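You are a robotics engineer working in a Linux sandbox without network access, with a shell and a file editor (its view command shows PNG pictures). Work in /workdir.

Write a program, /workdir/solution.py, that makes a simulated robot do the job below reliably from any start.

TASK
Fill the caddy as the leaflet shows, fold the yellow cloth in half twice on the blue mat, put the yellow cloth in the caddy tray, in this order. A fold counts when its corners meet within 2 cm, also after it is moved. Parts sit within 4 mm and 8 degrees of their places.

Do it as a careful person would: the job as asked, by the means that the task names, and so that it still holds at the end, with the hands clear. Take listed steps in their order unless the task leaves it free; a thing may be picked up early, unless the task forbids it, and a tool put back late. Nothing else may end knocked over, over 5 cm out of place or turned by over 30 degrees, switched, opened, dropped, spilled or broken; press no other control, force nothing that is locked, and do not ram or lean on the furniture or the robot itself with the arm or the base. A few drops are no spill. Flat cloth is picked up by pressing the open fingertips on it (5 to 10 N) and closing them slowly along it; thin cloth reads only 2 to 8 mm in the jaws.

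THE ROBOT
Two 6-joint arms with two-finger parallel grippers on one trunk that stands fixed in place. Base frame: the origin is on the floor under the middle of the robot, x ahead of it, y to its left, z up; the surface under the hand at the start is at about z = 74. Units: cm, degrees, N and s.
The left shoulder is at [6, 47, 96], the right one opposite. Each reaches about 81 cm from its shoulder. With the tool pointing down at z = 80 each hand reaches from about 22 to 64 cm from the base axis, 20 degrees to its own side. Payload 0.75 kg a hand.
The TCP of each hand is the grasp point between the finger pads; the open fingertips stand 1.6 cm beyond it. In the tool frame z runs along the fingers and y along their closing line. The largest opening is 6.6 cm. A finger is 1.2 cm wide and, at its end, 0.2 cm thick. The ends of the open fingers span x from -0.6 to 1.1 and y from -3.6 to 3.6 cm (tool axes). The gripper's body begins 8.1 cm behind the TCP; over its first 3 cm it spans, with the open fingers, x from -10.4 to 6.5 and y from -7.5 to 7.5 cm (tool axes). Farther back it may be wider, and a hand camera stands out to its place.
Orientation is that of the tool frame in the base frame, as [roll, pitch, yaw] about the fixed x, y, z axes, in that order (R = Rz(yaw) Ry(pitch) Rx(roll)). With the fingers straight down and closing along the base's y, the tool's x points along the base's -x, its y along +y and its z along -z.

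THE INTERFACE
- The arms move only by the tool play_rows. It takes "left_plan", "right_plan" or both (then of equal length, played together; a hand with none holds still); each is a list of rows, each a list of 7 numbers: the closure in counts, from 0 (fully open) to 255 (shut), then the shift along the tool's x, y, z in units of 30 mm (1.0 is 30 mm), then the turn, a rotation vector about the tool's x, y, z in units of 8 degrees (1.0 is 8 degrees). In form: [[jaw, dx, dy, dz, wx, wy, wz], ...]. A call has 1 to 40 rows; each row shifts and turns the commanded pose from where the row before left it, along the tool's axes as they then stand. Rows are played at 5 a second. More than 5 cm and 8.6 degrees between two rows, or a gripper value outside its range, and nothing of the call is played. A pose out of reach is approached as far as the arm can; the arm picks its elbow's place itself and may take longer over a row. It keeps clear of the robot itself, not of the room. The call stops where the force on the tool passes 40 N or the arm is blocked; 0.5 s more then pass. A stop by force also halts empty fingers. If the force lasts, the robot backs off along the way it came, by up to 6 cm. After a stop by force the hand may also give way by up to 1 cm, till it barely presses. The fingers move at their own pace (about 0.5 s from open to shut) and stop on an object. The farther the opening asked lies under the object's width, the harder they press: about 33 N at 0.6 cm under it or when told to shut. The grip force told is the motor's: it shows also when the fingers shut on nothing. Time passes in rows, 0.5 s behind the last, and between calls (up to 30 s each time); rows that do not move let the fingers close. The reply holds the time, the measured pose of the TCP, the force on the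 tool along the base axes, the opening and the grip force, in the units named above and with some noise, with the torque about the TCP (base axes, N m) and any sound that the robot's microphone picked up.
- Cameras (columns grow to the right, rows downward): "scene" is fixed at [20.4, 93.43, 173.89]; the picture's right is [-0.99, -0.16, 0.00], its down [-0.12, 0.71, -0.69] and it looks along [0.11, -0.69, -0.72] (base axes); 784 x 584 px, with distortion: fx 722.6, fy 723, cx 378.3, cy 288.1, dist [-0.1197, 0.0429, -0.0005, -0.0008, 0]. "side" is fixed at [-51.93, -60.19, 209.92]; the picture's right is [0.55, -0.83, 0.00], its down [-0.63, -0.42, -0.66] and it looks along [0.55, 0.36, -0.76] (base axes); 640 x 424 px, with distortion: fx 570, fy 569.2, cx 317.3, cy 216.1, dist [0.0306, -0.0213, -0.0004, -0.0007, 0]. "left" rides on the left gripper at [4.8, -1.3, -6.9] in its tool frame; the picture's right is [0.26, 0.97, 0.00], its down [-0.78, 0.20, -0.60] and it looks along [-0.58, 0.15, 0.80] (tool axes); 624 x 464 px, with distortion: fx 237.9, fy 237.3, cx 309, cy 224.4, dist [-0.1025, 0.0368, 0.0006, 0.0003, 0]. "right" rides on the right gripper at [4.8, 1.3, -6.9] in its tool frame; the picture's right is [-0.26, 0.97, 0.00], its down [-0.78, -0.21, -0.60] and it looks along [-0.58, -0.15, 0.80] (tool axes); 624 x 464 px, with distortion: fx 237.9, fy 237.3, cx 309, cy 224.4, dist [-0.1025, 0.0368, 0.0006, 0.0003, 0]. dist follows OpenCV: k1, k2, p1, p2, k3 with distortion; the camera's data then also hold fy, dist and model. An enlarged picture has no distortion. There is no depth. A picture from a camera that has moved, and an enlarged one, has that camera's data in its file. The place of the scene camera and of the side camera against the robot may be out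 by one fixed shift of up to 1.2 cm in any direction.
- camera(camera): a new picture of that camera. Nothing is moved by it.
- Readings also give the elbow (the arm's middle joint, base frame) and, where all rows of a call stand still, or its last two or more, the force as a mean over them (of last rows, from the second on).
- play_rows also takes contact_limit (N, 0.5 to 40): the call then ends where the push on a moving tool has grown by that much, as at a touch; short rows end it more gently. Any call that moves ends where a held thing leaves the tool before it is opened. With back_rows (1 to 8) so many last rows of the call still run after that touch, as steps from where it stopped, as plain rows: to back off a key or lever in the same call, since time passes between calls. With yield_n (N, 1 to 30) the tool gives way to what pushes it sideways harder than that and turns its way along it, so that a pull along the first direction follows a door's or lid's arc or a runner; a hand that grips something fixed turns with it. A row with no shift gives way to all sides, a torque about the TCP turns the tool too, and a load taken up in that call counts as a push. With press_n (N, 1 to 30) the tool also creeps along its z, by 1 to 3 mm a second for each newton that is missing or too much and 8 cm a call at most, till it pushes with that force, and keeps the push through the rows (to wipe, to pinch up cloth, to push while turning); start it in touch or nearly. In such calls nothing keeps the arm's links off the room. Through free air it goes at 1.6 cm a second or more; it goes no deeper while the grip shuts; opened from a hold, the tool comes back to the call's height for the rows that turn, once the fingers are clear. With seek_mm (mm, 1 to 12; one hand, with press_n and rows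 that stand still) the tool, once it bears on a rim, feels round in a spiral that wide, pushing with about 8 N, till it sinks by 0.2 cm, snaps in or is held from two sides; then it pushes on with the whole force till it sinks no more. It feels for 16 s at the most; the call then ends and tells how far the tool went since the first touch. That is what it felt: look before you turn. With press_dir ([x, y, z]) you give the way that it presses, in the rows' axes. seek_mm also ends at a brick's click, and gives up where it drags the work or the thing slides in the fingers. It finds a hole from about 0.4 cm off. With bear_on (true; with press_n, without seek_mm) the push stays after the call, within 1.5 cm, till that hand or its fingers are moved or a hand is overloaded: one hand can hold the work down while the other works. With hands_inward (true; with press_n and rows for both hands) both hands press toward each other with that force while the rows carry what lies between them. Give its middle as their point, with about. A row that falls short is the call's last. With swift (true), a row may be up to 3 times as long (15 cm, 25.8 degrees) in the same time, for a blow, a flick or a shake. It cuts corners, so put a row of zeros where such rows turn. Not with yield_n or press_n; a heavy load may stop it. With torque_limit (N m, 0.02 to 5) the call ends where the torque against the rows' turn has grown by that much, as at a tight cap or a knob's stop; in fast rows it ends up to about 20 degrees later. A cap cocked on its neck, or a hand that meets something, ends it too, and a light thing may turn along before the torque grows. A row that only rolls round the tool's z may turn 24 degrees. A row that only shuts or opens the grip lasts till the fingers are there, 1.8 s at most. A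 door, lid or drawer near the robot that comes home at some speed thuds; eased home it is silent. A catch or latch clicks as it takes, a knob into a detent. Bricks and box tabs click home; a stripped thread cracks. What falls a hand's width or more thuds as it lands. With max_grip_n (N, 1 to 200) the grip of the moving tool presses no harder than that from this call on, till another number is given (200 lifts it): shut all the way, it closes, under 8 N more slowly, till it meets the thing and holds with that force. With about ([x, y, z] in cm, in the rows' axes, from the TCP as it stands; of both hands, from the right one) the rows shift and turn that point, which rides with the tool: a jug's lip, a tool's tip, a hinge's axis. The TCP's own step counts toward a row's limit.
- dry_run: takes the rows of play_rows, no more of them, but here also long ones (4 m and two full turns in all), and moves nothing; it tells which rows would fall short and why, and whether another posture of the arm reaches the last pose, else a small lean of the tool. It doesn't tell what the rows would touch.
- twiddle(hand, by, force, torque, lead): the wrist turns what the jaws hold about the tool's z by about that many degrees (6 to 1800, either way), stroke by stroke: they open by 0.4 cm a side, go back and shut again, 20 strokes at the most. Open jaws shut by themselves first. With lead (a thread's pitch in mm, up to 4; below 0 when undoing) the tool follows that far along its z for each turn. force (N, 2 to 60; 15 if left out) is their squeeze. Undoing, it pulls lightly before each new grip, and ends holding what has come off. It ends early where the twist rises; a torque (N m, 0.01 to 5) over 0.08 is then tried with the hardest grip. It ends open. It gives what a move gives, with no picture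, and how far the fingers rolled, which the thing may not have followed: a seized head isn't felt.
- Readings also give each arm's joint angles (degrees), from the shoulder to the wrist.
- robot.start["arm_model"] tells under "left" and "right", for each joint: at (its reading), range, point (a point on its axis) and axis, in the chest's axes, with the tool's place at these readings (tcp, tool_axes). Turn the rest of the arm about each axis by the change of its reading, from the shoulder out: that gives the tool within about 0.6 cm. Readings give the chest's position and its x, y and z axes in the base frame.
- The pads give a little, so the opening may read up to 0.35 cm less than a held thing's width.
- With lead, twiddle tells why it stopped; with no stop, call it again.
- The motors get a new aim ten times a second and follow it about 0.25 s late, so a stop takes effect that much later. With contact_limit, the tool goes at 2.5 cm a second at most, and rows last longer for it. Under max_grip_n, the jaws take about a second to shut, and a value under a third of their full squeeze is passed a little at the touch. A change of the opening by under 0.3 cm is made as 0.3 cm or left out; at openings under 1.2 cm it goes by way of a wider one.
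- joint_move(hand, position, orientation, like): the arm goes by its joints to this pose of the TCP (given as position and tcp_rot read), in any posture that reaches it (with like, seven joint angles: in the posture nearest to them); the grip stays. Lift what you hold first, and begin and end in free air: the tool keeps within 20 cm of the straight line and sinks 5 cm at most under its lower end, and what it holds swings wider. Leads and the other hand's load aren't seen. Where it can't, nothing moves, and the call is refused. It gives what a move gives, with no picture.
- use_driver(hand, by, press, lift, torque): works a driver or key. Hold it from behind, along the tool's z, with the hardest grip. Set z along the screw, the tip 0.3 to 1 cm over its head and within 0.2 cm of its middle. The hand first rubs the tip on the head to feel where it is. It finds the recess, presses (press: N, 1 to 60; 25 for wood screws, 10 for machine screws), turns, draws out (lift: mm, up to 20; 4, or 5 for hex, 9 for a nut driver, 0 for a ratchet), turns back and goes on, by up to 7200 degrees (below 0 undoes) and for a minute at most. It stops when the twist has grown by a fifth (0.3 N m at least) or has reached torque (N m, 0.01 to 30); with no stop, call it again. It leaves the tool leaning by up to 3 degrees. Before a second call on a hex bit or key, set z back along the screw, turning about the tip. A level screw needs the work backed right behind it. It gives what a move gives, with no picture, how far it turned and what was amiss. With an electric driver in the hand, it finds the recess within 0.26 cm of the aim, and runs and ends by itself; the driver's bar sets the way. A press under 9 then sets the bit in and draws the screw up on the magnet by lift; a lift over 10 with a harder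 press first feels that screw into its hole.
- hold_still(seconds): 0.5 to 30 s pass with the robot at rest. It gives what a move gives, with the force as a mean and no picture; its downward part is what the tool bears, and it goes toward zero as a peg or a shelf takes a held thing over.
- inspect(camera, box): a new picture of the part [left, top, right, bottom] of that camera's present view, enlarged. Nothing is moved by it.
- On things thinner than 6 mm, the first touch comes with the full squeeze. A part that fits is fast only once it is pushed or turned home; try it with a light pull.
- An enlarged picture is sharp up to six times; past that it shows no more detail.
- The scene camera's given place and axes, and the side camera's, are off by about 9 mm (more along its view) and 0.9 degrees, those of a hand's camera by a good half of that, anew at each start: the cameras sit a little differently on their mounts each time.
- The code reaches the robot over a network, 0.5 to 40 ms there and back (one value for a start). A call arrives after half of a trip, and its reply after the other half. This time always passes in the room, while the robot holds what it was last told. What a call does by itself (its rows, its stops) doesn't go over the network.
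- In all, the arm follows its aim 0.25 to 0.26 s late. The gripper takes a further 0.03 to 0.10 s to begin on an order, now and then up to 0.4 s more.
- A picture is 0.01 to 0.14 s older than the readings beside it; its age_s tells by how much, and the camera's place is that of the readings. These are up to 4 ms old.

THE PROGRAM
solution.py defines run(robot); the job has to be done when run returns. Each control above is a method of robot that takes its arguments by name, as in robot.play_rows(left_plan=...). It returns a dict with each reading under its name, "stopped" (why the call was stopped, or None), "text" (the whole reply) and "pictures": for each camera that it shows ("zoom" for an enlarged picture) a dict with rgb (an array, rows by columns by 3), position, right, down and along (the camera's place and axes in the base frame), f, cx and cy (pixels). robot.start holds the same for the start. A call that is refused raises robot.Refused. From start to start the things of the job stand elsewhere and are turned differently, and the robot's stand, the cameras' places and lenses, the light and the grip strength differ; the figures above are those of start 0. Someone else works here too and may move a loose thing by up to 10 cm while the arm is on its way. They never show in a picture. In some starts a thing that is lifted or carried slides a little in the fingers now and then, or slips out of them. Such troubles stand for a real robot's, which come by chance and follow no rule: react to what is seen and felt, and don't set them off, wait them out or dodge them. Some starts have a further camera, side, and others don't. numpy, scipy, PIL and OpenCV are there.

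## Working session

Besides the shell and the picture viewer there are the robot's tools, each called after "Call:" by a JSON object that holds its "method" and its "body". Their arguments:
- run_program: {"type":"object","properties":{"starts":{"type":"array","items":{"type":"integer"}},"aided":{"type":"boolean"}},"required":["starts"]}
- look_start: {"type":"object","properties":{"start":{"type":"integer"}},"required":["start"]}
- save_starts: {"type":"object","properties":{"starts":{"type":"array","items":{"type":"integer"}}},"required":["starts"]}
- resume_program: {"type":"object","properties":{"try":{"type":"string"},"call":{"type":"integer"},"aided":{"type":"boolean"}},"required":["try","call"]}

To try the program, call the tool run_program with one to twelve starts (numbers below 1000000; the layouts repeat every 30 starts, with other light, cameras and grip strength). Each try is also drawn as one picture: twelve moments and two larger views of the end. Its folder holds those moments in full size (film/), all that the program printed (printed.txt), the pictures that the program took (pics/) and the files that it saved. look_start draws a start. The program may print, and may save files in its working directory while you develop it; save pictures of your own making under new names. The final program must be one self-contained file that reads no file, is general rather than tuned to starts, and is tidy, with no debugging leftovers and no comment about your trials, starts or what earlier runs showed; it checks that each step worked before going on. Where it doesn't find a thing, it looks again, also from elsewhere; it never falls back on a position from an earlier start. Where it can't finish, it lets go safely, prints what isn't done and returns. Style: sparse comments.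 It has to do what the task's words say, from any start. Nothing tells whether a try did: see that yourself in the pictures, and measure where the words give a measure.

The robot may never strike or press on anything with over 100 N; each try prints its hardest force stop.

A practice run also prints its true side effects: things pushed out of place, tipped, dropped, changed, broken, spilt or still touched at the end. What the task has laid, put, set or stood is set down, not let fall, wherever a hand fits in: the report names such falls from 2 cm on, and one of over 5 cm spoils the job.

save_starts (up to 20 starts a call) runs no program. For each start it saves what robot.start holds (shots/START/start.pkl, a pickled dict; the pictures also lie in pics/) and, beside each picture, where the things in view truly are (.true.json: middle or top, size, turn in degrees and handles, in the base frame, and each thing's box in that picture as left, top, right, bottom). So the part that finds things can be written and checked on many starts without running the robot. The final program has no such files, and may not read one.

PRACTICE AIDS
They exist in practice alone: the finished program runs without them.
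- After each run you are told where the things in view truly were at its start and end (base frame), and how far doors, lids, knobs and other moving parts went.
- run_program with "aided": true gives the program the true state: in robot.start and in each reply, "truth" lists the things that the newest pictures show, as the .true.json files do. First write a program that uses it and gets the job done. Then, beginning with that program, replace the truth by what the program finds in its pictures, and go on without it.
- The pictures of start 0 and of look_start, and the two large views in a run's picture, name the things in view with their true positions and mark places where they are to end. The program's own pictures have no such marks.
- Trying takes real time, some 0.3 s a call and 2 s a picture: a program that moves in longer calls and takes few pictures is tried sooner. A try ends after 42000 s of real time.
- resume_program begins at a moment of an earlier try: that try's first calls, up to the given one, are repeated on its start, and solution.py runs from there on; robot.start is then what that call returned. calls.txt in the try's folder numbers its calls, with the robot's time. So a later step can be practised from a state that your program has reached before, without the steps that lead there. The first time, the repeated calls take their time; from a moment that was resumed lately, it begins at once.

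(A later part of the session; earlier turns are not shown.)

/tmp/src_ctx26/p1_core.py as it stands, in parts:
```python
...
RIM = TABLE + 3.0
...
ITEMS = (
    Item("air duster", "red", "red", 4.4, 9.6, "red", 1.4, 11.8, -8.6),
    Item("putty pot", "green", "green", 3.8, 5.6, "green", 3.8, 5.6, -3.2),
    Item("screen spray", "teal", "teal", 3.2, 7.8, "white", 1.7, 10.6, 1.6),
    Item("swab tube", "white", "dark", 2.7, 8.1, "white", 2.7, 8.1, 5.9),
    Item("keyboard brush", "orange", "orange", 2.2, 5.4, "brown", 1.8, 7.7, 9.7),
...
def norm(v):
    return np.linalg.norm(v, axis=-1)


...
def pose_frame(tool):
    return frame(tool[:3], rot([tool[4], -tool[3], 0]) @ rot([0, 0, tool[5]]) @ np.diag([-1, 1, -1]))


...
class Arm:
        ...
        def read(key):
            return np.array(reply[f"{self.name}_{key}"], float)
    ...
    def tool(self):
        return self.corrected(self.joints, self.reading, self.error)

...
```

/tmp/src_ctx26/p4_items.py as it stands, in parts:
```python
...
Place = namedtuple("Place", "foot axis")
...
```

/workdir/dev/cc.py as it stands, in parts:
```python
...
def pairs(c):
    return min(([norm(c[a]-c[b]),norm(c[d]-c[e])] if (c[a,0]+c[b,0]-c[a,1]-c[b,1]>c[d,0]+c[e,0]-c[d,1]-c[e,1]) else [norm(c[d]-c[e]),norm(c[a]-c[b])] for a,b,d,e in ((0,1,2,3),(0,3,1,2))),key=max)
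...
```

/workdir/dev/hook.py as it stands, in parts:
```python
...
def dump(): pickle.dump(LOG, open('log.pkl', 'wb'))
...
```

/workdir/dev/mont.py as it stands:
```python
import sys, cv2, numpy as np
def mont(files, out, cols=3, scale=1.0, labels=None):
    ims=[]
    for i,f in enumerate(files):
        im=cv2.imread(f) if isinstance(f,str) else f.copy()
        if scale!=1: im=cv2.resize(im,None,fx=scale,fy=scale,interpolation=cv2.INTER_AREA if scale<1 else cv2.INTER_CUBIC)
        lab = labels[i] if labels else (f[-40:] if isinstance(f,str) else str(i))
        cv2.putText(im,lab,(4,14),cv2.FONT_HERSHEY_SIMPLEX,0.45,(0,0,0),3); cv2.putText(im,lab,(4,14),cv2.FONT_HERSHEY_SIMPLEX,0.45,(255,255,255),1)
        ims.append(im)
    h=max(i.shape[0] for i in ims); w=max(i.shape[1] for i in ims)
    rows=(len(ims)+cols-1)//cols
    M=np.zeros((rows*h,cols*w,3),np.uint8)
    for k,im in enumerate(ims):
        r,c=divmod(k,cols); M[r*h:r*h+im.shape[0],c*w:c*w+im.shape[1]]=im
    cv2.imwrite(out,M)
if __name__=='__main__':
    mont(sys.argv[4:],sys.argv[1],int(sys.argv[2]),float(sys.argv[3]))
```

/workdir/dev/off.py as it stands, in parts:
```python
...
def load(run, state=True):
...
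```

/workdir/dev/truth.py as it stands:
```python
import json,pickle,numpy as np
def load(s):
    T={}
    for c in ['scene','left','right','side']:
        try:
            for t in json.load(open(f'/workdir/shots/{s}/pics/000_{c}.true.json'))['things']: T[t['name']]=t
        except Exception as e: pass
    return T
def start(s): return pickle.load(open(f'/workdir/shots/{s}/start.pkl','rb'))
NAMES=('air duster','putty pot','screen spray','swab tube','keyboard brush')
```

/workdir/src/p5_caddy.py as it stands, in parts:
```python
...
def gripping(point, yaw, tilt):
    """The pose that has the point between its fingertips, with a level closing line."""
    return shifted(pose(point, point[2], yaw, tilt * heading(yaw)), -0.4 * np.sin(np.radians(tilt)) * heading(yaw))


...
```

Call:
{"method": "run_program", "body": {"starts": [182,186,173,192,184,199,148,191,132,135,149,181], "aided": true}}

```text
start 182: the program ran to its end; ended at 431 s after 321 calls; force stops 0; side effects: none; picture: runs/141_start182/film.png
truly, at the start (base frame, cm): air duster middle [24.9, -6.6, 79.9], turned -151.0 degrees; putty pot middle [33.7, -29.9, 76.8], turned 14.0 degrees; screen spray middle [24.2, -28.8, 79.3], turned -54.0 degrees; swab tube middle [25.6, -13.4, 78.0], turned -177.0 degrees; keyboard brush middle [22.2, -20.0, 77.8], turned 65.0 degrees; yellow cloth middle [39.4, 22.4, 76.4], its own corners [[30.4, 20.7, 75.2], [36.0, 21.0, 74.3], [47.5, 15.2, 74.3], [33.4, 29.0, 74.3]], 21% lying open; blue mat top [41.6, 21.3, 74.2], turned -94.0 degrees; caddy tray top [40.9, -13.8, 74.4], turned -94.0 degrees; caddy middle [43.9, -14.0, 75.5], turned -94.0 degrees; leaflet middle [75.1, -5.2, 87.3], turned -83.0 degrees
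truly, at the end (base frame, cm): air duster middle [54.5, -7.5, 80.3], turned 152.0 degrees; putty pot middle [53.8, -13.0, 77.2], turned 49.0 degrees; screen spray middle [53.4, -17.8, 79.7], turned -25.0 degrees; swab tube middle [53.0, -22.0, 78.4], turned -148.0 degrees; keyboard brush middle [52.5, -25.8, 78.2], turned -15.0 degrees; yellow cloth middle [39.4, 22.4, 76.4], its own corners [[30.4, 20.7, 75.2], [36.0, 21.0, 74.3], [47.5, 15.2, 74.3], [33.4, 29.0, 74.3]], 21% lying open; blue mat top [41.6, 21.3, 74.2], turned -94.0 degrees; caddy tray top [40.2, -14.8, 74.4], turned -96.0 degrees; fan carton middle [38.7, 55.1, 75.2], turned -87.0 degrees; white spares box right front ear middle [34.7, 64.2, 74.1], turned to -0.0 degrees (shut 90.0, open 0.0); paste carton middle [50.7, 54.7, 75.1], turned -10.0 degrees; white spares box right side middle [44.5, 63.4, 74.1], turned to 0.0 degrees (shut 90.0, open 0.0); blue staff t-shirt middle [35.5, -74.2, 76.4], its own corners (two of the hem, then the upper outer ends) [[33.9, -51.2, 74.2], [40.7, -69.1, 74.1], [42.3, -89.4, 74.1], [43.4, -59.1, 74.8]], the middle of its top edge [43.7, -88.6, 74.2], 25% lying open; white spares box right back ear middle [54.0, 62.7, 74.1], turned to 0.0 degrees (shut 90.0, open 0.0); white spares box middle [45.4, 75.7, 74.1], turned -94.0 degrees
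truly, parts that move: white spares box right front ear turns from 90 (shut) to 0 (open) degrees: -0 at the start, -0 to -0 on the way, -0 at the end; white spares box right side turns from 90 (shut) to 0 (open) degrees: 0 at the start, 0 to 0 on the way, 0 at the end; white spares box right lid wing turns from 90 (shut) to 0 (open) degrees: 0 at the start, 0 to 0 on the way, 0 at the end; white spares box right back ear turns from 90 (shut) to 0 (open) degrees: 0 at the start, 0 to 0 on the way, 0 at the end; white spares box back wall turns from 90 (shut) to 0 (open) degrees: -0 at the start, -0 to -0 on the way, -0 at the end; white spares box inner wall turns from 90 (shut) to 0 (open) degrees: 0 at the start, 0 to 0 on the way, 0 at the end; white spares box wall top turns from 90 (shut) to 0 (open) degrees: -0 at the start, -0 to -0 on the way, -0 at the end; white spares box front wall turns from 90 (shut) to 0 (open) degrees: -0 at the start, -0 to -0 on the way, -0 at the end
Done

start 186: the program ran to its end; ended at 420 s after 311 calls; force stops 0; side effects: none; picture: runs/141_start186/film.png
truly, at the start (base frame, cm): air duster middle [31.4, 1.4, 79.9], turned -31.0 degrees; putty pot middle [34.0, -15.3, 76.8], turned -171.0 degrees; screen spray middle [36.0, -21.6, 79.3], turned 27.0 degrees; swab tube middle [30.2, -9.0, 78.0], turned -1.0 degrees; keyboard brush middle [35.0, -4.8, 77.8], turned 59.0 degrees; yellow cloth middle [45.2, 31.4, 76.4], its own corners [[35.2, 30.7, 75.1], [40.5, 28.3, 74.3], [52.5, 22.4, 74.3], [43.4, 40.6, 74.3]], 22% lying open; blue mat top [39.3, 29.8, 74.2], turned -76.0 degrees; caddy tray top [50.0, -3.6, 74.4], turned -76.0 degrees; caddy middle [52.9, -2.9, 75.5], turned -76.0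 degrees
truly, at the end (base frame, cm): air duster middle [60.2, 6.1, 80.3], turned -11.0 degrees; putty pot middle [61.2, 0.8, 77.2], turned -93.0 degrees; screen spray middle [62.3, -3.7, 79.7], turned 71.0 degrees; swab tube middle [63.1, -8.0, 78.4], turned -11.0 degrees; keyboard brush middle [63.9, -11.8, 78.2], turned 110.0 degrees; yellow cloth middle [45.2, 31.4, 76.4], its own corners [[35.2, 30.7, 75.1], [40.5, 28.3, 74.3], [52.5, 22.4, 74.3], [43.4, 40.6, 74.3]], 22% lying open; caddy tray top [48.8, -4.9, 74.4], turned -78.0 degrees; fan carton middle [25.7, 60.9, 75.2], turned -69.0 degrees; paste carton middle [37.2, 64.3, 75.1], turned 8.0 degrees; white spares box right side middle [28.5, 70.5, 74.1], turned to 0.0 degrees (shut 90.0, open 0.0); white spares box right front ear middle [19.0, 68.1, 74.1], turned to -0.0 degrees (shut 90.0, open 0.0); white spares box right back ear middle [37.7, 72.9, 74.1], turned to 0.0 degrees (shut 90.0, open 0.0)
truly, parts that move: white spares box right front ear turns from 90 (shut) to 0 (open) degrees: -0 at the start, -0 to -0 on the way, -0 at the end; white spares box right side turns from 90 (shut) to 0 (open) degrees: 0 at the start, 0 to 0 on the way, 0 at the end; white spares box right lid wing turns from 90 (shut) to 0 (open) degrees: 0 at the start, 0 to 0 on the way, 0 at the end; white spares box right back ear turns from 90 (shut) to 0 (open) degrees: 0 at the start, 0 to 0 on the way, 0 at the end; white spares box wall top turns from 90 (shut) to 0 (open) degrees: -0 at the start, -0 to -0 on the way, -0 at the end; white spares box inner wall turns from 90 (shut) to 0 (open) degrees: 0 at the start, 0 to 0 on the way, 0 at the end; white spares box front wall turns from 90 (shut) to 0 (open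) degrees: -0 at the start, -0 to -0 on the way, -0 at the end; white spares box back wall turns from 90 (shut) to 0 (open) degrees: -0 at the start, -0 to -0 on the way, -0 at the end
Done

start 173: the program ran to its end; ended at 331 s after 255 calls; force stops 0; side effects: none; picture: runs/141_start173/film.png
truly, at the start (base frame, cm): air duster middle [30.3, -11.2, 79.9], turned 129.0 degrees; putty pot middle [30.6, -30.8, 76.8], turned 172.0 degrees; screen spray middle [34.1, -36.9, 79.3], turned -57.0 degrees; swab tube middle [23.8, -13.3, 78.0], turned 5.0 degrees; keyboard brush middle [30.5, -21.3, 77.8], turned 1.0 degrees; yellow cloth middle [45.4, 8.2, 76.4], its own corners [[37.2, 12.5, 77.4], [40.2, 7.2, 74.3], [52.4, -0.6, 74.3], [43.5, 14.7, 74.3]], 20% lying open; blue mat top [39.5, 12.9, 74.2], turned -80.0 degrees; caddy tray top [47.4, -21.2, 74.4], turned -80.0 degrees; caddy middle [50.4, -20.7, 75.5], turned -80.0 degrees
truly, at the end (base frame, cm): air duster middle [59.3, -11.4, 80.3], turned 115.0 degrees; putty pot middle [60.1, -16.9, 77.2], turned -94.0 degrees; screen spray middle [60.8, -21.5, 79.7], turned -1.0 degrees; swab tube middle [61.3, -25.8, 78.4], turned -67.0 degrees; keyboard brush middle [62.0, -29.6, 78.2], turned 51.0 degrees; yellow cloth middle [45.4, 8.2, 76.4], its own corners [[37.2, 12.5, 77.4], [40.2, 7.2, 74.3], [52.4, -0.6, 74.3], [43.5, 14.7, 74.3]], 20% lying open; blue mat top [39.5, 12.9, 74.2], turned -80.0 degrees; caddy tray top [47.3, -22.0, 74.4], turned -81.0 degrees; fan carton middle [28.3, 45.0, 75.2], turned -73.0 degrees; white spares box right side middle [31.9, 54.4, 74.1], turned to 0.0 degrees (shut 90.0, open 0.0); paste carton middle [40.1, 47.5, 75.1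], turned 4.0 degrees; white spares box right front ear middle [22.3, 52.8, 74.1], turned to -0.0 degrees (shut 90.0, open 0.0); white spares box right back ear middle [41.3, 56.1, 74.1], turned to 0.0 degrees (shut 90.0, open 0.0); white spares box middle [29.8, 66.6, 74.1], turned -80.0 degrees; white spares box front wall middle [20.4, 64.9, 74.1], turned to -0.0 degrees (shut 90.0, open 0.0); white spares box wall top middle [17.9, 64.5, 74.1], turned to -0.0 degrees (shut 90.0, open 0.0)
truly, parts that move: white spares box right side turns from 90 (shut) to 0 (open) degrees: 0 at the start, 0 to 0 on the way, 0 at the end; white spares box right front ear turns from 90 (shut) to 0 (open) degrees: -0 at the start, -0 to -0 on the way, -0 at the end; white spares box right lid wing turns from 90 (shut) to 0 (open) degrees: 0 at the start, 0 to 0 on the way, 0 at the end; white spares box right back ear turns from 90 (shut) to 0 (open) degrees: 0 at the start, 0 to 0 on the way, 0 at the end; white spares box front wall turns from 90 (shut) to 0 (open) degrees: -0 at the start, -0 to -0 on the way, -0 at the end; white spares box inner wall turns from 90 (shut) to 0 (open) degrees: 0 at the start, 0 to 0 on the way, 0 at the end; white spares box back wall turns from 90 (shut) to 0 (open) degrees: -0 at the start, -0 to -0 on the way, -0 at the end; white spares box wall top turns from 90 (shut) to 0 (open) degrees: -0 at the start, -0 to -0 on the way, -0 at the end
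Done

start 192: the program ran to its end; ended at 389 s after 277 calls; force stops 0; side effects: none; picture: runs/141_start192/film.png
truly, at the start (base frame, cm): air duster middle [40.7, -8.3, 79.9], turned -96.0 degrees; putty pot middle [39.6, -19.7, 76.8], turned -145.0 degrees; screen spray middle [46.5, -19.8, 79.3], turned -94.0 degrees; swab tube middle [37.3, -2.0, 78.0], turned -70.0 degrees; keyboard brush middle [49.3, -29.1, 77.8], turned 115.0 degrees; yellow cloth middle [55.2, 19.9, 76.4], its own corners [[45.2, 19.6, 75.2], [50.9, 16.2, 74.3], [63.8, 16.0, 74.4], [54.2, 28.5, 74.3]], 22% lying open; blue mat top [48.9, 23.2, 74.2], turned -77.0 degrees; caddy tray top [58.9, -10.4, 74.4], turned -77.0 degrees
truly, at the end (base frame, cm): air duster middle [69.3, -0.9, 80.3], turned -100.0 degrees; putty pot middle [70.2, -6.3, 77.2], turned -162.0 degrees; screen spray middle [71.0, -11.1, 79.7], turned -106.0 degrees; swab tube middle [71.8, -15.2, 78.4], turned -41.0 degrees; keyboard brush middle [72.3, -19.0, 78.2], turned -113.0 degrees; yellow cloth middle [55.2, 19.9, 76.4], its own corners [[45.2, 19.6, 75.2], [50.9, 16.2, 74.3], [63.8, 16.0, 74.4], [54.2, 28.5, 74.3]], 22% lying open; blue mat top [48.9, 23.2, 74.2], turned -77.0 degrees; caddy tray top [57.6, -11.7, 74.4], turned -80.0 degrees; fan carton middle [35.9, 54.5, 75.2], turned -70.0 degrees; white spares box right front ear middle [29.4, 61.9, 74.1], turned to -0.0 degrees (shut 90.0, open 0.0); white spares box right side middle [38.9, 64.2, 74.1], turned to 0.0 degrees (shut 90.0, open 0.0); paste carton middle [47.5, 57.8, 75.1], turned 7.0 degrees; white spares box inner wall middle [22.0, 72.8, 74.1], turned to 0.0 degrees (shut 90.0, open 0.0); white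 spares box wall top middle [24.3, 73.4, 74.1], turned to -0.0 degrees (shut 90.0, open 0.0); white spares box front wall middle [26.8, 74.0, 74.1], turned to -0.0 degrees (shut 90.0, open 0.0); white spares box right back ear middle [48.2, 66.4, 74.1], turned to 0.0 degrees (shut 90.0, open 0.0)
truly, parts that move: white spares box right side turns from 90 (shut) to 0 (open) degrees: 0 at the start, 0 to 0 on the way, 0 at the end; white spares box right back ear turns from 90 (shut) to 0 (open) degrees: 0 at the start, 0 to 0 on the way, 0 at the end; white spares box right lid wing turns from 90 (shut) to 0 (open) degrees: 0 at the start, 0 to 0 on the way, 0 at the end; white spares box inner wall turns from 90 (shut) to 0 (open) degrees: 0 at the start, 0 to 0 on the way, 0 at the end; white spares box front wall turns from 90 (shut) to 0 (open) degrees: -0 at the start, -0 to -0 on the way, -0 at the end; white spares box back wall turns from 90 (shut) to 0 (open) degrees: -0 at the start, -0 to -0 on the way, -0 at the end; white spares box right front ear turns from 90 (shut) to 0 (open) degrees: -0 at the start, -0 to -0 on the way, -0 at the end; white spares box wall top turns from 90 (shut) to 0 (open) degrees: -0 at the start, -0 to -0 on the way, -0 at the end
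Done

start 184: the program ran to its end; ended at 399 s after 277 calls; force stops 0; side effects: none; picture: runs/141_start184/film.png
truly, at the start (base frame, cm): air duster middle [30.9, 6.4, 79.9], turned -169.0 degrees; putty pot middle [33.5, -8.3, 76.8], turned -43.0 degrees; screen spray middle [32.1, -14.6, 79.3], turned -85.0 degrees; swab tube middle [24.3, 12.5, 78.0], turned -15.0 degrees; keyboard brush middle [29.7, -1.9, 77.8], turned 179.0 degrees; yellow cloth middle [47.7, 37.2, 76.3], its own corners [[36.9, 38.8, 75.5], [40.6, 37.3, 74.3], [51.1, 27.3, 74.3], [47.4, 45.8, 75.0]], 25% lying open; blue mat top [40.6, 37.5, 74.2], turned -82.0 degrees; caddy tray top [47.7, 3.1, 74.4], turned -82.0 degrees; caddy middle [50.7, 3.6, 75.5], turned -82.0 degrees; leaflet middle [79.0, 13.8, 87.3], turned -75.0 degrees; paste carton middle [42.1, 72.0, 75.1], turned 2.0 degrees; fan carton middle [30.3, 69.8, 75.2], turned -75.0 degrees
truly, at the end (base frame, cm): air duster middle [59.2, 12.0, 80.3], turned -149.0 degrees; putty pot middle [59.7, 6.5, 77.2], turned 62.0 degrees; screen spray middle [60.3, 1.8, 79.7], turned -57.0 degrees; swab tube middle [60.8, -2.6, 78.4], turned -86.0 degrees; keyboard brush middle [61.2, -6.3, 78.2], turned 65.0 degrees; yellow cloth middle [47.7, 37.2, 76.3], its own corners [[36.9, 38.8, 75.5], [40.6, 37.3, 74.3], [51.1, 27.3, 74.3], [47.4, 45.8, 75.0]], 25% lying open; blue mat top [40.6, 37.5, 74.2], turned -82.0 degrees; caddy tray top [46.8, 1.9, 74.4], turned -84.0 degrees; fan carton middle [30.3, 69.8, 75.2], turned -75.0 degrees; blue staff t-shirt middle [55.8, -57.0, 76.4], its own corners (two of the hem, then the upper outer ends) [[49.2, -35.0, 74.2], [59.7, -50.9, 74.1], [65.8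, -70.4, 74.1], [60.1, -40.5, 74.8]], the middle of its top edge [67.0, -69.2, 74.2], 25% lying open; paste carton middle [42.1, 72.0, 75.1], turned 2.0 degrees; white spares box right front ear middle [24.5, 77.7, 74.1], turned to -0.0 degrees (shut 90.0, open 0.0); white spares box right side middle [34.1, 79.1, 74.1], turned to 0.0 degrees (shut 90.0, open 0.0)
truly, parts that move: white spares box right side turns from 90 (shut) to 0 (open) degrees: 0 at the start, 0 to 0 on the way, 0 at the end; white spares box right front ear turns from 90 (shut) to 0 (open) degrees: -0 at the start, -0 to -0 on the way, -0 at the end; white spares box right lid wing turns from 90 (shut) to 0 (open) degrees: 0 at the start, 0 to 0 on the way, 0 at the end; white spares box right back ear turns from 90 (shut) to 0 (open) degrees: 0 at the start, 0 to 0 on the way, 0 at the end; white spares box inner wall turns from 90 (shut) to 0 (open) degrees: 0 at the start, 0 to 0 on the way, 0 at the end; white spares box front wall turns from 90 (shut) to 0 (open) degrees: -0 at the start, -0 to -0 on the way, -0 at the end
Done

start 199: the program ran to its end; ended at 400 s after 289 calls; force stops 0; side effects: none; picture: runs/141_start199/film.png
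truly, at the start (base frame, cm): air duster middle [46.7, -25.0, 79.9], turned 103.0 degrees; putty pot middle [41.8, -10.4, 76.8], turned 51.0 degrees; screen spray middle [43.7, -31.7, 79.3], turned 7.0 degrees; swab tube middle [35.2, -10.0, 78.0], turned 130.0 degrees; keyboard brush middle [57.4, -30.9, 77.8], turned -156.0 degrees; yellow cloth middle [56.0, 23.4, 76.4], its own corners [[46.8, 25.6, 75.9], [49.8, 22.4, 74.5], [61.0, 13.8, 74.3], [55.2, 33.3, 74.3]], 23% lying open; blue mat top [49.1, 19.9, 74.2], turned -77.0 degrees; caddy tray top [58.8, -13.8, 74.4], turned -77.0 degrees; caddy middle [61.7, -13.1, 75.5], turned -77.0 degrees
truly, at the end (base frame, cm): air duster middle [69.0, -4.1, 80.3], turned -138.0 degrees; putty pot middle [70.0, -9.3, 77.2], turned 2.0 degrees; screen spray middle [70.8, -14.0, 79.7], turned 66.0 degrees; swab tube middle [71.7, -18.3, 78.4], turned 164.0 degrees; keyboard brush middle [72.4, -22.1, 78.2], turned -27.0 degrees; yellow cloth middle [56.0, 23.4, 76.4], its own corners [[46.8, 25.6, 75.9], [49.8, 22.4, 74.5], [61.0, 13.8, 74.3], [55.2, 33.3, 74.3]], 23% lying open; blue mat top [49.1, 19.9, 74.2], turned -77.0 degrees; caddy tray top [57.5, -15.0, 74.4], turned -79.0 degrees; fan carton middle [36.4, 51.4, 75.2], turned -70.0 degrees; white spares box right front ear middle [30.0, 58.9, 74.1], turned to -0.0 degrees (shut 90.0, open 0.0); white spares box right side middle [39.5, 61.0, 74.1], turned to 0.0 degrees (shut 90.0, open 0.0); paste carton middle [48.0, 54.5, 75.1], turned 7.0 degrees; white spares box wall top middle [25.0, 70.3, 74.1], turned to -0.0 degrees (shut 90.0, open 0.0); white spares box inner wall middle [22.6, 69.8, 74.1], turned to 0.0 degrees (shut 90.0, open 0.0); white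 spares box front wall middle [27.4, 70.9, 74.1], turned to -0.0 degrees (shut 90.0, open 0.0); white spares box right back ear middle [48.8, 63.1, 74.1], turned to 0.0 degrees (shut 90.0, open 0.0)
truly, parts that move: white spares box right front ear turns from 90 (shut) to 0 (open) degrees: -0 at the start, -0 to -0 on the way, -0 at the end; white spares box right side turns from 90 (shut) to 0 (open) degrees: 0 at the start, 0 to 0 on the way, 0 at the end; white spares box right lid wing turns from 90 (shut) to 0 (open) degrees: 0 at the start, 0 to 0 on the way, 0 at the end; white spares box right back ear turns from 90 (shut) to 0 (open) degrees: 0 at the start, 0 to 0 on the way, 0 at the end; white spares box wall top turns from 90 (shut) to 0 (open) degrees: -0 at the start, -0 to -0 on the way, -0 at the end; white spares box front wall turns from 90 (shut) to 0 (open) degrees: -0 at the start, -0 to -0 on the way, -0 at the end; white spares box inner wall turns from 90 (shut) to 0 (open) degrees: 0 at the start, 0 to 0 on the way, 0 at the end; white spares box back wall turns from 90 (shut) to 0 (open) degrees: -0 at the start, -0 to -0 on the way, -0 at the end
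Done

start 148: the program ran to its end; ended at 456 s after 354 calls; force stops 0; side effects: none; picture: runs/141_start148/film.png
truly, at the start (base frame, cm): air duster middle [40.6, 4.7, 79.9], turned 163.0 degrees; putty pot middle [31.5, -13.9, 76.8], turned 180.0 degrees; screen spray middle [37.8, -17.7, 79.3], turned 122.0 degrees; swab tube middle [35.3, 0.0, 78.0], turned -108.0 degrees; keyboard brush middle [40.1, -6.1, 77.8], turned -96.0 degrees; yellow cloth middle [61.1, 35.5, 76.1], its own corners [[50.3, 36.9, 75.3], [54.7, 33.1, 74.3], [67.8, 27.2, 74.3], [67.8, 46.5, 77.9]], 28% lying open; blue mat top [59.4, 29.1, 74.2], turned -101.0 degrees; caddy tray top [54.7, -5.7, 74.4], turned -101.0 degrees; caddy middle [57.6, -6.2, 75.5], turned -101.0 degrees
truly, at the end (base frame, cm): air duster middle [69.0, -1.8, 80.3], turned 71.0 degrees; putty pot middle [67.6, -7.0, 77.2], turned -108.0 degrees; screen spray middle [66.3, -11.7, 79.7], turned 106.0 degrees; swab tube middle [65.4, -15.9, 78.4], turned -121.0 degrees; keyboard brush middle [64.4, -19.6, 78.2], turned -26.0 degrees; yellow cloth middle [61.1, 35.5, 76.1], its own corners [[50.3, 36.9, 75.3], [54.7, 33.1, 74.3], [67.8, 27.2, 74.3], [67.8, 46.5, 77.9]], 28% lying open; blue mat top [59.4, 29.1, 74.2], turned -101.0 degrees; caddy tray top [53.8, -6.9, 74.4], turned -104.0 degrees; blue staff t-shirt middle [42.4, -65.1, 76.4], its own corners (two of the hem, then the upper outer ends) [[43.5, -42.1, 74.2], [48.1, -60.6, 74.1], [47.4, -81.0, 74.1], [52.0, -51.0, 74.8]], the middle of its top edge [48.9, -80.3, 74.2], 25% lying open
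truly, parts that move: white spares box right front ear turns from 90 (shut) to 0 (open) degrees: -0 at the start, -0 to -0 on the way, -0 at the end; white spares box right side turns from 90 (shut) to 0 (open) degrees: 0 at the start, 0 to 0 on the way, 0 at the end; white spares box right back ear turns from 90 (shut) to 0 (open) degrees: 0 at the start, 0 to 0 on the way, 0 at the end; white spares box right lid wing turns from 90 (shut) to 0 (open) degrees: 0 at the start, 0 to 0 on the way, 0 at the end; white spares box front wall turns from 90 (shut) to 0 (open) degrees: -0 at the start, -0 to -0 on the way, -0 at the end
Done

start 191: the program ran to its end; ended at 495 s after 367 calls; force stops 0; side effects: none; picture: runs/141_start191/film.png
truly, at the start (base frame, cm): air duster middle [38.8, -24.4, 79.9], turned 76.0 degrees; putty pot middle [39.4, -8.6, 76.8], turned -136.0 degrees; screen spray middle [41.1, -0.7, 79.3], turned -78.0 degrees; swab tube middle [35.9, 2.3, 78.0], turned -124.0 degrees; keyboard brush middle [37.3, -17.9, 77.8], turned -148.0 degrees; yellow cloth middle [63.8, 25.9, 75.9], its own corners [[53.4, 27.2, 74.7], [58.4, 25.2, 74.4], [64.2, 15.4, 74.3], [68.6, 38.9, 74.4]], 29% lying open; blue mat top [56.0, 25.0, 74.2], turned -95.0 degrees; caddy tray top [54.7, -10.0, 74.4], turned -95.0 degrees; caddy middle [57.7, -10.3, 75.5], turned -95.0 degrees
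truly, at the end (base frame, cm): air duster middle [68.1, -4.2, 80.3], turned 40.0 degrees; putty pot middle [67.3, -9.5, 77.2], turned -167.0 degrees; screen spray middle [66.6, -14.4, 79.7], turned -137.0 degrees; swab tube middle [66.0, -18.6, 78.4], turned -135.0 degrees; keyboard brush middle [65.5, -22.3, 78.2], turned -71.0 degrees; yellow cloth middle [63.8, 25.9, 75.9], its own corners [[53.4, 27.2, 74.7], [58.4, 25.2, 74.4], [64.2, 15.4, 74.3], [68.6, 38.9, 74.4]], 29% lying open; blue mat top [56.0, 25.0, 74.2], turned -95.0 degrees; caddy tray top [53.6, -10.8, 74.4], turned -98.0 degrees; fan carton middle [53.6, 58.9, 75.2], turned -88.0 degrees; blue staff t-shirt middle [48.2, -70.4, 76.4], its own corners (two of the hem, then the upper outer ends) [[47.0, -47.4, 74.2], [53.5, -65.4, 74.1], [54.8, -85.7, 74.1], [56.4, -55.4, 74.8]], the middle of its top edge [56.2, -84.9, 74.2], 25% lying open
truly, parts that move: white spares box right front ear turns from 90 (shut) to 0 (open) degrees: -0 at the start, -0 to -0 on the way, -0 at the end; white spares box right side turns from 90 (shut) to 0 (open) degrees: 0 at the start, 0 to 0 on the way, 0 at the end; white spares box right back ear turns from 90 (shut) to 0 (open) degrees: 0 at the start, 0 to 0 on the way, 0 at the end; white spares box right lid wing turns from 90 (shut) to 0 (open) degrees: 0 at the start, 0 to 0 on the way, 0 at the end; white spares box front wall turns from 90 (shut) to 0 (open) degrees: -0 at the start, -0 to -0 on the way, -0 at the end
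Done

start 132: the program ran to its end; ended at 512 s after 326 calls; force stops 0; side effects: none; picture: runs/141_start132/film.png
truly, at the start (base frame, cm): air duster middle [40.7, -8.3, 79.9], turned -96.0 degrees; putty pot middle [39.6, -19.7, 76.8], turned -145.0 degrees; screen spray middle [46.5, -19.8, 79.3], turned -94.0 degrees; swab tube middle [37.3, -2.0, 78.0], turned -70.0 degrees; keyboard brush middle [49.3, -29.1, 77.8], turned 115.0 degrees; yellow cloth middle [55.2, 19.9, 76.4], its own corners [[45.2, 19.6, 75.2], [50.9, 16.1, 74.3], [63.8, 16.0, 74.4], [54.2, 28.5, 74.3]], 22% lying open; blue mat top [48.9, 23.2, 74.2], turned -77.0 degrees; caddy tray top [58.9, -10.4, 74.4], turned -77.0 degrees; caddy middle [61.8, -9.8, 75.5], turned -77.0 degrees
truly, at the end (base frame, cm): air duster middle [65.0, 2.3, 80.3], turned -83.0 degrees; putty pot middle [67.6, -2.4, 77.2], turned -127.0 degrees; screen spray middle [70.0, -6.6, 79.7], turned 46.0 degrees; swab tube middle [72.1, -10.3, 78.4], turned -58.0 degrees; keyboard brush middle [74.0, -13.6, 78.2], turned 119.0 degrees; yellow cloth middle [55.2, 19.9, 76.4], its own corners [[45.2, 19.6, 75.2], [50.9, 16.1, 74.3], [63.8, 16.0, 74.4], [54.2, 28.5, 74.3]], 22% lying open; blue mat top [48.9, 23.2, 74.2], turned -77.0 degrees; caddy tray top [57.6, -11.8, 74.4], turned -61.0 degrees; fan carton middle [35.9, 54.5, 75.2], turned -70.0 degrees; white spares box right front ear middle [29.4, 61.9, 74.1], turned to -0.0 degrees (shut 90.0, open 0.0); white spares box right side middle [38.9, 64.2, 74.1], turned to 0.0 degrees (shut 90.0, open 0.0); paste carton middle [47.5, 57.8, 75.1], turned 7.0 degrees; white spares box inner wall middle [22.0, 72.8, 74.1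], turned to 0.0 degrees (shut 90.0, open 0.0); white spares box wall top middle [24.4, 73.4, 74.1], turned to -0.0 degrees (shut 90.0, open 0.0); white spares box front wall middle [26.8, 74.0, 74.1], turned to -0.0 degrees (shut 90.0, open 0.0); white spares box right back ear middle [48.2, 66.4, 74.1], turned to 0.0 degrees (shut 90.0, open 0.0)
truly, parts that move: white spares box right front ear turns from 90 (shut) to 0 (open) degrees: -0 at the start, -0 to -0 on the way, -0 at the end; white spares box right side turns from 90 (shut) to 0 (open) degrees: 0 at the start, 0 to 0 on the way, 0 at the end; white spares box right back ear turns from 90 (shut) to 0 (open) degrees: 0 at the start, 0 to 0 on the way, 0 at the end; white spares box right lid wing turns from 90 (shut) to 0 (open) degrees: 0 at the start, 0 to 0 on the way, 0 at the end; white spares box wall top turns from 90 (shut) to 0 (open) degrees: -0 at the start, -0 to -0 on the way, -0 at the end; white spares box inner wall turns from 90 (shut) to 0 (open) degrees: 0 at the start, 0 to 0 on the way, 0 at the end; white spares box front wall turns from 90 (shut) to 0 (open) degrees: -0 at the start, -0 to -0 on the way, -0 at the end; white spares box back wall turns from 90 (shut) to 0 (open) degrees: -0 at the start, -0 to -0 on the way, -0 at the end
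Done

start 135: the program ran to its end; ended at 406 s after 305 calls; force stops 0; side effects: none; picture: runs/141_start135/film.png
truly, at the start (base frame, cm): air duster middle [27.4, -11.4, 79.9], turned 114.0 degrees; putty pot middle [27.3, -27.3, 76.8], turned 153.0 degrees; screen spray middle [22.8, -4.1, 79.3], turned 54.0 degrees; swab tube middle [30.2, -3.7, 78.0], turned -72.0 degrees; keyboard brush middle [30.9, -16.8, 77.8], turned 174.0 degrees; yellow cloth middle [46.3, 21.8, 76.1], its own corners [[36.4, 28.1, 75.2], [40.5, 21.7, 74.3], [50.5, 10.7, 74.3], [53.1, 32.8, 74.4]], 31% lying open; blue mat top [41.8, 21.2, 74.2], turned -85.0 degrees; caddy tray top [46.7, -13.5, 74.4], turned -85.0 degrees; caddy middle [49.7, -13.2, 75.5], turned -85.0 degrees
truly, at the end (base frame, cm): air duster middle [58.9, -6.2, 80.3], turned 59.0 degrees; putty pot middle [58.9, -11.7, 77.2], turned 90.0 degrees; screen spray middle [59.0, -16.4, 79.7], turned -68.0 degrees; swab tube middle [59.0, -20.8, 78.4], turned -68.0 degrees; keyboard brush middle [59.1, -24.6, 78.2], turned -150.0 degrees; yellow cloth middle [46.3, 21.8, 76.1], its own corners [[36.4, 28.1, 75.2], [40.5, 21.7, 74.3], [50.5, 10.7, 74.3], [53.1, 32.8, 74.4]], 31% lying open; blue mat top [41.8, 21.2, 74.2], turned -85.0 degrees; caddy tray top [45.5, -15.1, 74.4], turned -89.0 degrees; fan carton middle [33.5, 54.2, 75.2], turned -78.0 degrees; white spares box right front ear middle [28.1, 62.4, 74.1], turned to -0.0 degrees (shut 90.0, open 0.0); paste carton middle [45.4, 55.7, 75.1], turned -1.0 degrees; white spares box right side middle [37.9, 63.2, 74.1], turned to 0.0 degrees (shut 90.0, open 0.0); white spares box right back ear middle [47.3, 64.1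, 74.1], turned to 0.0 degrees (shut 90.0, open 0.0); white spares box front wall middle [27.3, 74.7, 74.1], turned to -0.0 degrees (shut 90.0, open 0.0); white spares box wall top middle [24.8, 74.5, 74.1], turned to -0.0 degrees (shut 90.0, open 0.0); white spares box inner wall middle [22.4, 74.3, 74.1], turned to 0.0 degrees (shut 90.0, open 0.0)
truly, parts that move: white spares box right front ear turns from 90 (shut) to 0 (open) degrees: -0 at the start, -0 to -0 on the way, -0 at the end; white spares box right side turns from 90 (shut) to 0 (open) degrees: 0 at the start, 0 to 0 on the way, 0 at the end; white spares box right lid wing turns from 90 (shut) to 0 (open) degrees: 0 at the start, 0 to 0 on the way, 0 at the end; white spares box right back ear turns from 90 (shut) to 0 (open) degrees: 0 at the start, 0 to 0 on the way, 0 at the end; white spares box wall top turns from 90 (shut) to 0 (open) degrees: -0 at the start, -0 to -0 on the way, -0 at the end; white spares box inner wall turns from 90 (shut) to 0 (open) degrees: 0 at the start, 0 to 0 on the way, 0 at the end; white spares box front wall turns from 90 (shut) to 0 (open) degrees: -0 at the start, -0 to -0 on the way, -0 at the end
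Done

start 149: the program ran to its end; ended at 581 s after 408 calls; force stops 0; side effects: none; picture: runs/141_start149/film.png
truly, at the start (base frame, cm): air duster middle [28.9, -9.0, 79.9], turned -76.0 degrees; putty pot middle [31.5, -18.4, 76.8], turned 123.0 degrees; screen spray middle [34.2, -28.0, 79.3], turned -165.0 degrees; swab tube middle [24.1, -13.1, 78.0], turned -136.0 degrees; keyboard brush middle [42.9, -28.9, 77.8], turned -133.0 degrees; yellow cloth middle [41.2, 26.8, 76.4], its own corners [[31.8, 26.5, 74.4], [37.7, 25.1, 74.3], [49.1, 18.6, 74.3], [37.8, 37.9, 74.3]], 20% lying open; blue mat top [35.2, 23.2, 74.2], turned -77.0 degrees; caddy tray top [45.3, -10.4, 74.4], turned -77.0 degrees; caddy middle [48.2, -9.7, 75.5], turned -77.0 degrees; leaflet middle [73.4, 13.4, 87.3], turned -68.0 degrees
truly, at the end (base frame, cm): air duster middle [54.0, -2.9, 80.3], turned -34.0 degrees; putty pot middle [40.9, -18.2, 77.2], turned 102.0 degrees; screen spray middle [33.4, -28.7, 79.3], turned -165.0 degrees; swab tube middle [24.1, -13.1, 78.0], turned -136.0 degrees; keyboard brush middle [42.9, -28.9, 77.8], turned -133.0 degrees; yellow cloth middle [41.2, 26.8, 76.4], its own corners [[31.8, 26.5, 74.4], [37.7, 25.1, 74.3], [49.1, 18.6, 74.3], [37.8, 37.9, 74.3]], 20% lying open; blue mat top [35.2, 23.2, 74.2], turned -77.0 degrees; caddy tray top [42.4, -13.9, 74.4], turned -79.0 degrees; fan carton middle [22.0, 54.5, 75.2], turned -70.0 degrees; paste carton middle [33.6, 57.7, 75.1], turned 7.0 degrees; white spares box right side middle [25.0, 64.1, 74.1], turned to 0.0 degrees (shut 90.0, open 0.0); white spares box right back ear middle [34.2, 66.3, 74.1], turned to 0.0 degrees (shut 90.0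, open 0.0); white spares box right front ear middle [15.5, 61.8, 74.1], turned to -0.0 degrees (shut 90.0, open 0.0); white spares box right lid wing middle [43.2, 69.5, 74.1], turned to 0.0 degrees (shut 90.0, open 0.0); white spares box middle [22.1, 76.1, 74.1], turned -77.0 degrees; white spares box back wall middle [31.5, 78.3, 74.1], turned to -0.0 degrees (shut 90.0, open 0.0)
truly, parts that move: white spares box right front ear turns from 90 (shut) to 0 (open) degrees: -0 at the start, -0 to -0 on the way, -0 at the end; white spares box right side turns from 90 (shut) to 0 (open) degrees: 0 at the start, 0 to 0 on the way, 0 at the end; white spares box back wall turns from 90 (shut) to 0 (open) degrees: -0 at the start, -0 to -0 on the way, -0 at the end; white spares box lid turns from 90 (shut) to 0 (open) degrees: 0 at the start, 0 to 0 on the way, 0 at the end; white spares box right lid wing turns from 90 (shut) to 0 (open) degrees: 0 at the start, 0 to 0 on the way, 0 at the end; white spares box right back ear turns from 90 (shut) to 0 (open) degrees: 0 at the start, 0 to 0 on the way, 0 at the end; white spares box front wall turns from 90 (shut) to 0 (open) degrees: -0 at the start, -0 to -0 on the way, -0 at the end
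Traceback (most recent call last):
  File "solution.py", line 2277, in run
    f = Filling(table); f.fill(); table.return_caddy(); f.check(); print('Done')
                        ~~~~~~^^
  File "solution.py", line 1229, in fill
    raise Trouble(f"the {item.name} is not in its well")
<run_path>.Trouble: the putty pot is not in its well

start 181: the program ran to its end; ended at 456 s after 333 calls; force stops 0; side effects: none; picture: runs/141_start181/film.png
truly, at the start (base frame, cm): air duster middle [43.4, -20.6, 79.9], turned -82.0 degrees; putty pot middle [45.1, -33.1, 76.8], turned -88.0 degrees; screen spray middle [52.8, -33.4, 79.3], turned 40.0 degrees; swab tube middle [39.1, -12.0, 78.0], turned -59.0 degrees; keyboard brush middle [43.0, -28.3, 77.8], turned 9.0 degrees; yellow cloth middle [47.4, 23.9, 76.2], its own corners [[37.0, 26.2, 75.0], [43.4, 20.9, 74.3], [56.2, 17.1, 74.4], [48.8, 34.7, 74.3]], 23% lying open; blue mat top [48.1, 17.8, 74.2], turned -76.0 degrees; caddy tray top [58.6, -15.7, 74.4], turned -76.0 degrees; caddy middle [61.5, -14.9, 75.5], turned -76.0 degrees
truly, at the end (base frame, cm): air duster middle [69.1, -5.3, 80.3], turned -68.0 degrees; putty pot middle [70.0, -10.8, 77.2], turned 165.0 degrees; screen spray middle [71.0, -15.5, 79.7], turned 176.0 degrees; swab tube middle [71.8, -19.7, 78.4], turned -34.0 degrees; keyboard brush middle [72.5, -23.4, 78.2], turned 55.0 degrees; yellow cloth middle [47.4, 23.9, 76.2], its own corners [[37.0, 26.2, 75.0], [43.4, 20.9, 74.3], [56.2, 17.1, 74.4], [48.8, 34.7, 74.3]], 23% lying open; blue mat top [48.1, 17.8, 74.2], turned -76.0 degrees; caddy tray top [57.5, -16.5, 74.4], turned -79.0 degrees; fan carton middle [34.5, 48.9, 75.2], turned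 -69.0 degrees; white spares box right front ear middle [27.8, 56.2, 74.1], turned to -0.0 degrees (shut 90.0, open 0.0); white spares box right side middle [37.3, 58.5, 74.1], turned to 0.0 degrees (shut 90.0, open 0.0); paste carton middle [46.0, 52.3, 75.1], turned 8.0 degrees; white spares box front wall middle [25.0, 68.1, 74.1], turned to -0.0 degrees (shut 90.0, open 0.0); white spares box wall top middle [22.6, 67.5, 74.1], turned to -0.0 degrees (shut 90.0, open 0.0); white spares box inner wall middle [20.2, 66.9, 74.1], turned to 0.0 degrees (shut 90.0, open 0.0); white spares box right back ear middle [46.5, 60.9, 74.1], turned to 0.0 degrees (shut 90.0, open 0.0)
truly, parts that move: white spares box right front ear turns from 90 (shut) to 0 (open) degrees: -0 at the start, -0 to -0 on the way, -0 at the end; white spares box right side turns from 90 (shut) to 0 (open) degrees: 0 at the start, 0 to 0 on the way, 0 at the end; white spares box right lid wing turns from 90 (shut) to 0 (open) degrees: 0 at the start, 0 to 0 on the way, 0 at the end; white spares box right back ear turns from 90 (shut) to 0 (open) degrees: 0 at the start, 0 to 0 on the way, 0 at the end; white spares box front wall turns from 90 (shut) to 0 (open) degrees: -0 at the start, -0 to -0 on the way, -0 at the end; white spares box wall top turns from 90 (shut) to 0 (open) degrees: -0 at the start, -0 to -0 on the way, -0 at the end; white spares box inner wall turns from 90 (shut) to 0 (open) degrees: 0 at the start, 0 to 0 on the way, 0 at the end; white spares box back wall turns from 90 (shut) to 0 (open) degrees: -0 at the start, -0 to -0 on the way, -0 at the end
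Done
```

```bash
cd /workdir; python3 - <<'E'
exec(open('/workdir/dev/off.py').read())
for run in sorted(glob.glob('/workdir/runs/141_start*')):
    M=pickle.load(open(run+'/log.pkl','rb'))['marks']; s=run[-3:]
    for m in M:
        if m['tag']=='plan': s+=' | %s %s%d%s'%(m['item'].split()[1],m['hand'][0],m['tilt'],'' if m['steepest']==60 else 'T')
        if m['tag']=='dipped': s+=' d%d'%len(m['trace'])
        if m['tag']=='pivot': s+=' PIV%s'%[int(x) for x in m['turns'][-1]]
        if m['tag']=='trouble': s+=' '+m['why'][-18:]
        if m['tag']=='wall': s+=' | wall%s'%m['way'].round(1)
        if m['tag']=='overview' and (norm(m['moved'][:2])>1 or abs(m['moved'][2])>3): s+=' mv%s'%m['moved'].round(1)
    print(s)
E
```

```text
132 | wall[-4.9 -3.5] mv[-4.6 -3.2 -1. ] | duster r48 d4 | pot r60 firmly in the hand | pot r60 d1 | spray r-64T firmly in the hand mv[ -1.1  -2.3 -11. ] | spray r-68T mv[-0.   4.  28.6] | spray r36 d6 | tube r48 d4 | brush r56 d2 | wall[6.  1.9] mv[5.9 1.7 0.3]
135 | duster r24 d4 | pot r16 d2 | spray r12 d4 | tube r12 d3 | brush r12 d2 PIV[-10, 8, 9] | brush r12 d2 PIV[-9, 8, 9] | brush r12 d4
148 | wall[-4. -3.] mv[-3.9 -3.   0.1] | duster r48 d4 | pot r32 d8 d9 | spray r20 d7 d8 | tube r16 d5 | brush r8 d4 PIV[-10, 8, 9] | brush r16 d5 | wall[4.3 2.8] mv[ 4.6  2.3 -2.2]
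149 | duster l28 d3 | pot r24 d4 PIV[-9, 6, 8] | pot r24 d5 PIV[-10, 9, 8] | pot r24 d3 PIV[-13, 8, 9] | pot r20 d4 PIV[-10, 8, 8] | pot r20 firmly in the hand | pot r20 firmly in the hand | pot r24 d9 d9 d9 t go into its well mv[-0.8 -1.6 -1.1] | pot r88T | pot r68T | pot r16 firmly in the hand | pot r16 d4 PIV[-10, 8, 8] | pot r12 d3 PIV[-11, 9, 9]
173 | duster r16 d4 | pot r12 d4 | spray r8 d3 | tube r8 d4 | brush r12 d1
181 | wall[-2.5 -1.7] mv[-2.2 -1.3 -1. ] | duster r48 d3 | pot r48 d2 | spray r36 onger where it was | spray r44 d8 PIV[-7, 8, 14] | spray r52 d1 | tube r40 d2 | brush r40 d6 | wall[2.6 1.6] mv[ 2.8  1.4 -0.4]
182 | duster r16 d6 | pot r8 firmly in the hand | pot r8 firmly in the hand | pot r8 d4 | spray r0 firmly in the hand | spray r0 d4 | tube r0 d4 | brush r12 d4 PIV[-18, 9, 22] | brush r12 d2
184 | duster l12 d4 | wall[-3.8 -3.9] mv[-3.7 -3.8 -0.9] | pot r40 d2 | spray r28 d4 | tube r24 d4 | brush r20 d4 | wall[3.5 3.4] mv[ 3.7  3.1 -1.2]
186 | duster l24 d3 | wall[-1.5 -1.3] mv[-1.6 -1.2 -0.2] | pot r0T | pot r48 d6 | spray r36 d4 | tube r36 d6 | brush r32 d4 | wall[1.6 1.8] mv[ 1.4  1.5 -0.7]
191 | wall[-2.4 -1.8] mv[-2.4 -1.6 -0.6] | duster r48 firmly in the hand | duster r48 firmly in the hand | duster r48 d9 d7 | pot r36 firmly in the hand | pot r60 d3 | spray r24 firmly in the hand | spray r24 d4 | tube r20 d3 | brush r16 d4 | wall[2.4 1.5] mv[ 2.5  1.4 -1.4]
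192 | wall[-4.8 -3.5] mv[-4.6 -3.3 -1.1] | duster r48 d8 | pot r60 d4 | spray r52 d2 | tube r40 d5 | brush r32 d6 | wall[4.3 3.4] mv[ 4.2  2.8 -1.1]
199 | wall[-2.9 -2. ] mv[-2.9 -1.7  1.1] | duster r44 d3 | pot r48 d4 mv[-1.  -1.1 -0.4] | spray r40 d6 | tube r44 d1 | brush r40 d1 | wall[3.4 3.1] mv[ 3.2  2.7 -0.1]
```

```bash
cd /workdir && cat > dev/hp2.py <<'E'
exec(open('/workdir/dev/off.py').read())
# collect (before, now) picture pairs of seatings
out=[]
for run in sorted(glob.glob('/workdir/runs/%s_start*'%sys.argv[1])):
    D=load(run.split('/')[-1])
    for m in D['marks']:
        if m['tag']=='plan': p=m; c=None
        if m['tag']=='carry' and c is None: c=m['view']+1
        if m['tag'] in('seated','pivot'):
            item=[i for i in ITEMS if i.name==p['item']][0]
            inv=np.linalg.inv(pose_frame(gripping(np.array([0,0,max(4.6,item.shoulder-1.8)]),0,p['tilt'])))
            for k,t in enumerate(m['turns'][::-1]):
                a,b=D['view'](c),D['view'](m['view']-k)
                for v in a,b: v.raw=v.log=v.truth=None; v.cam=np.linalg.inv(v.tool)@v.frame
                held=Place(inv[:3,3],inv[:3,2])
                out.append(dict(name='%s.%d'%(run[-3:],m['view']-k),a=a,b=b,item=item,held=held,turn=t[0],true=np.degrees(np.arccos((b.tool[:3,:3]@held.axis)[2]))-t[2],z=(b.tool@[*held.foot,1])[2]-RIM))
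pickle.dump(out,open('/tmp/pairs.pkl','wb')); print(len(out))
E
python3 dev/hp2.py 141; cat > dev/hp3.py <<'E'
exec(open('/workdir/dev/off.py').read())
S=pickle.load(open('/tmp/pairs.pkl','rb'))
B=[s for s in S if s['turn']<-6 and s['z']>-2]
ims=[];lab=[]
for s in B[::2]:
    for v in s['a'],s['b']: ims.append(cv2.imread(v.file)[40:400,162:462]); lab.append('%s %d %d'%(s['name'],s['turn'],s['true']))
mont(ims,'/workdir/view/a.png',6,.65,lab)
E
python3 dev/hp3.py
```

```text
343
```

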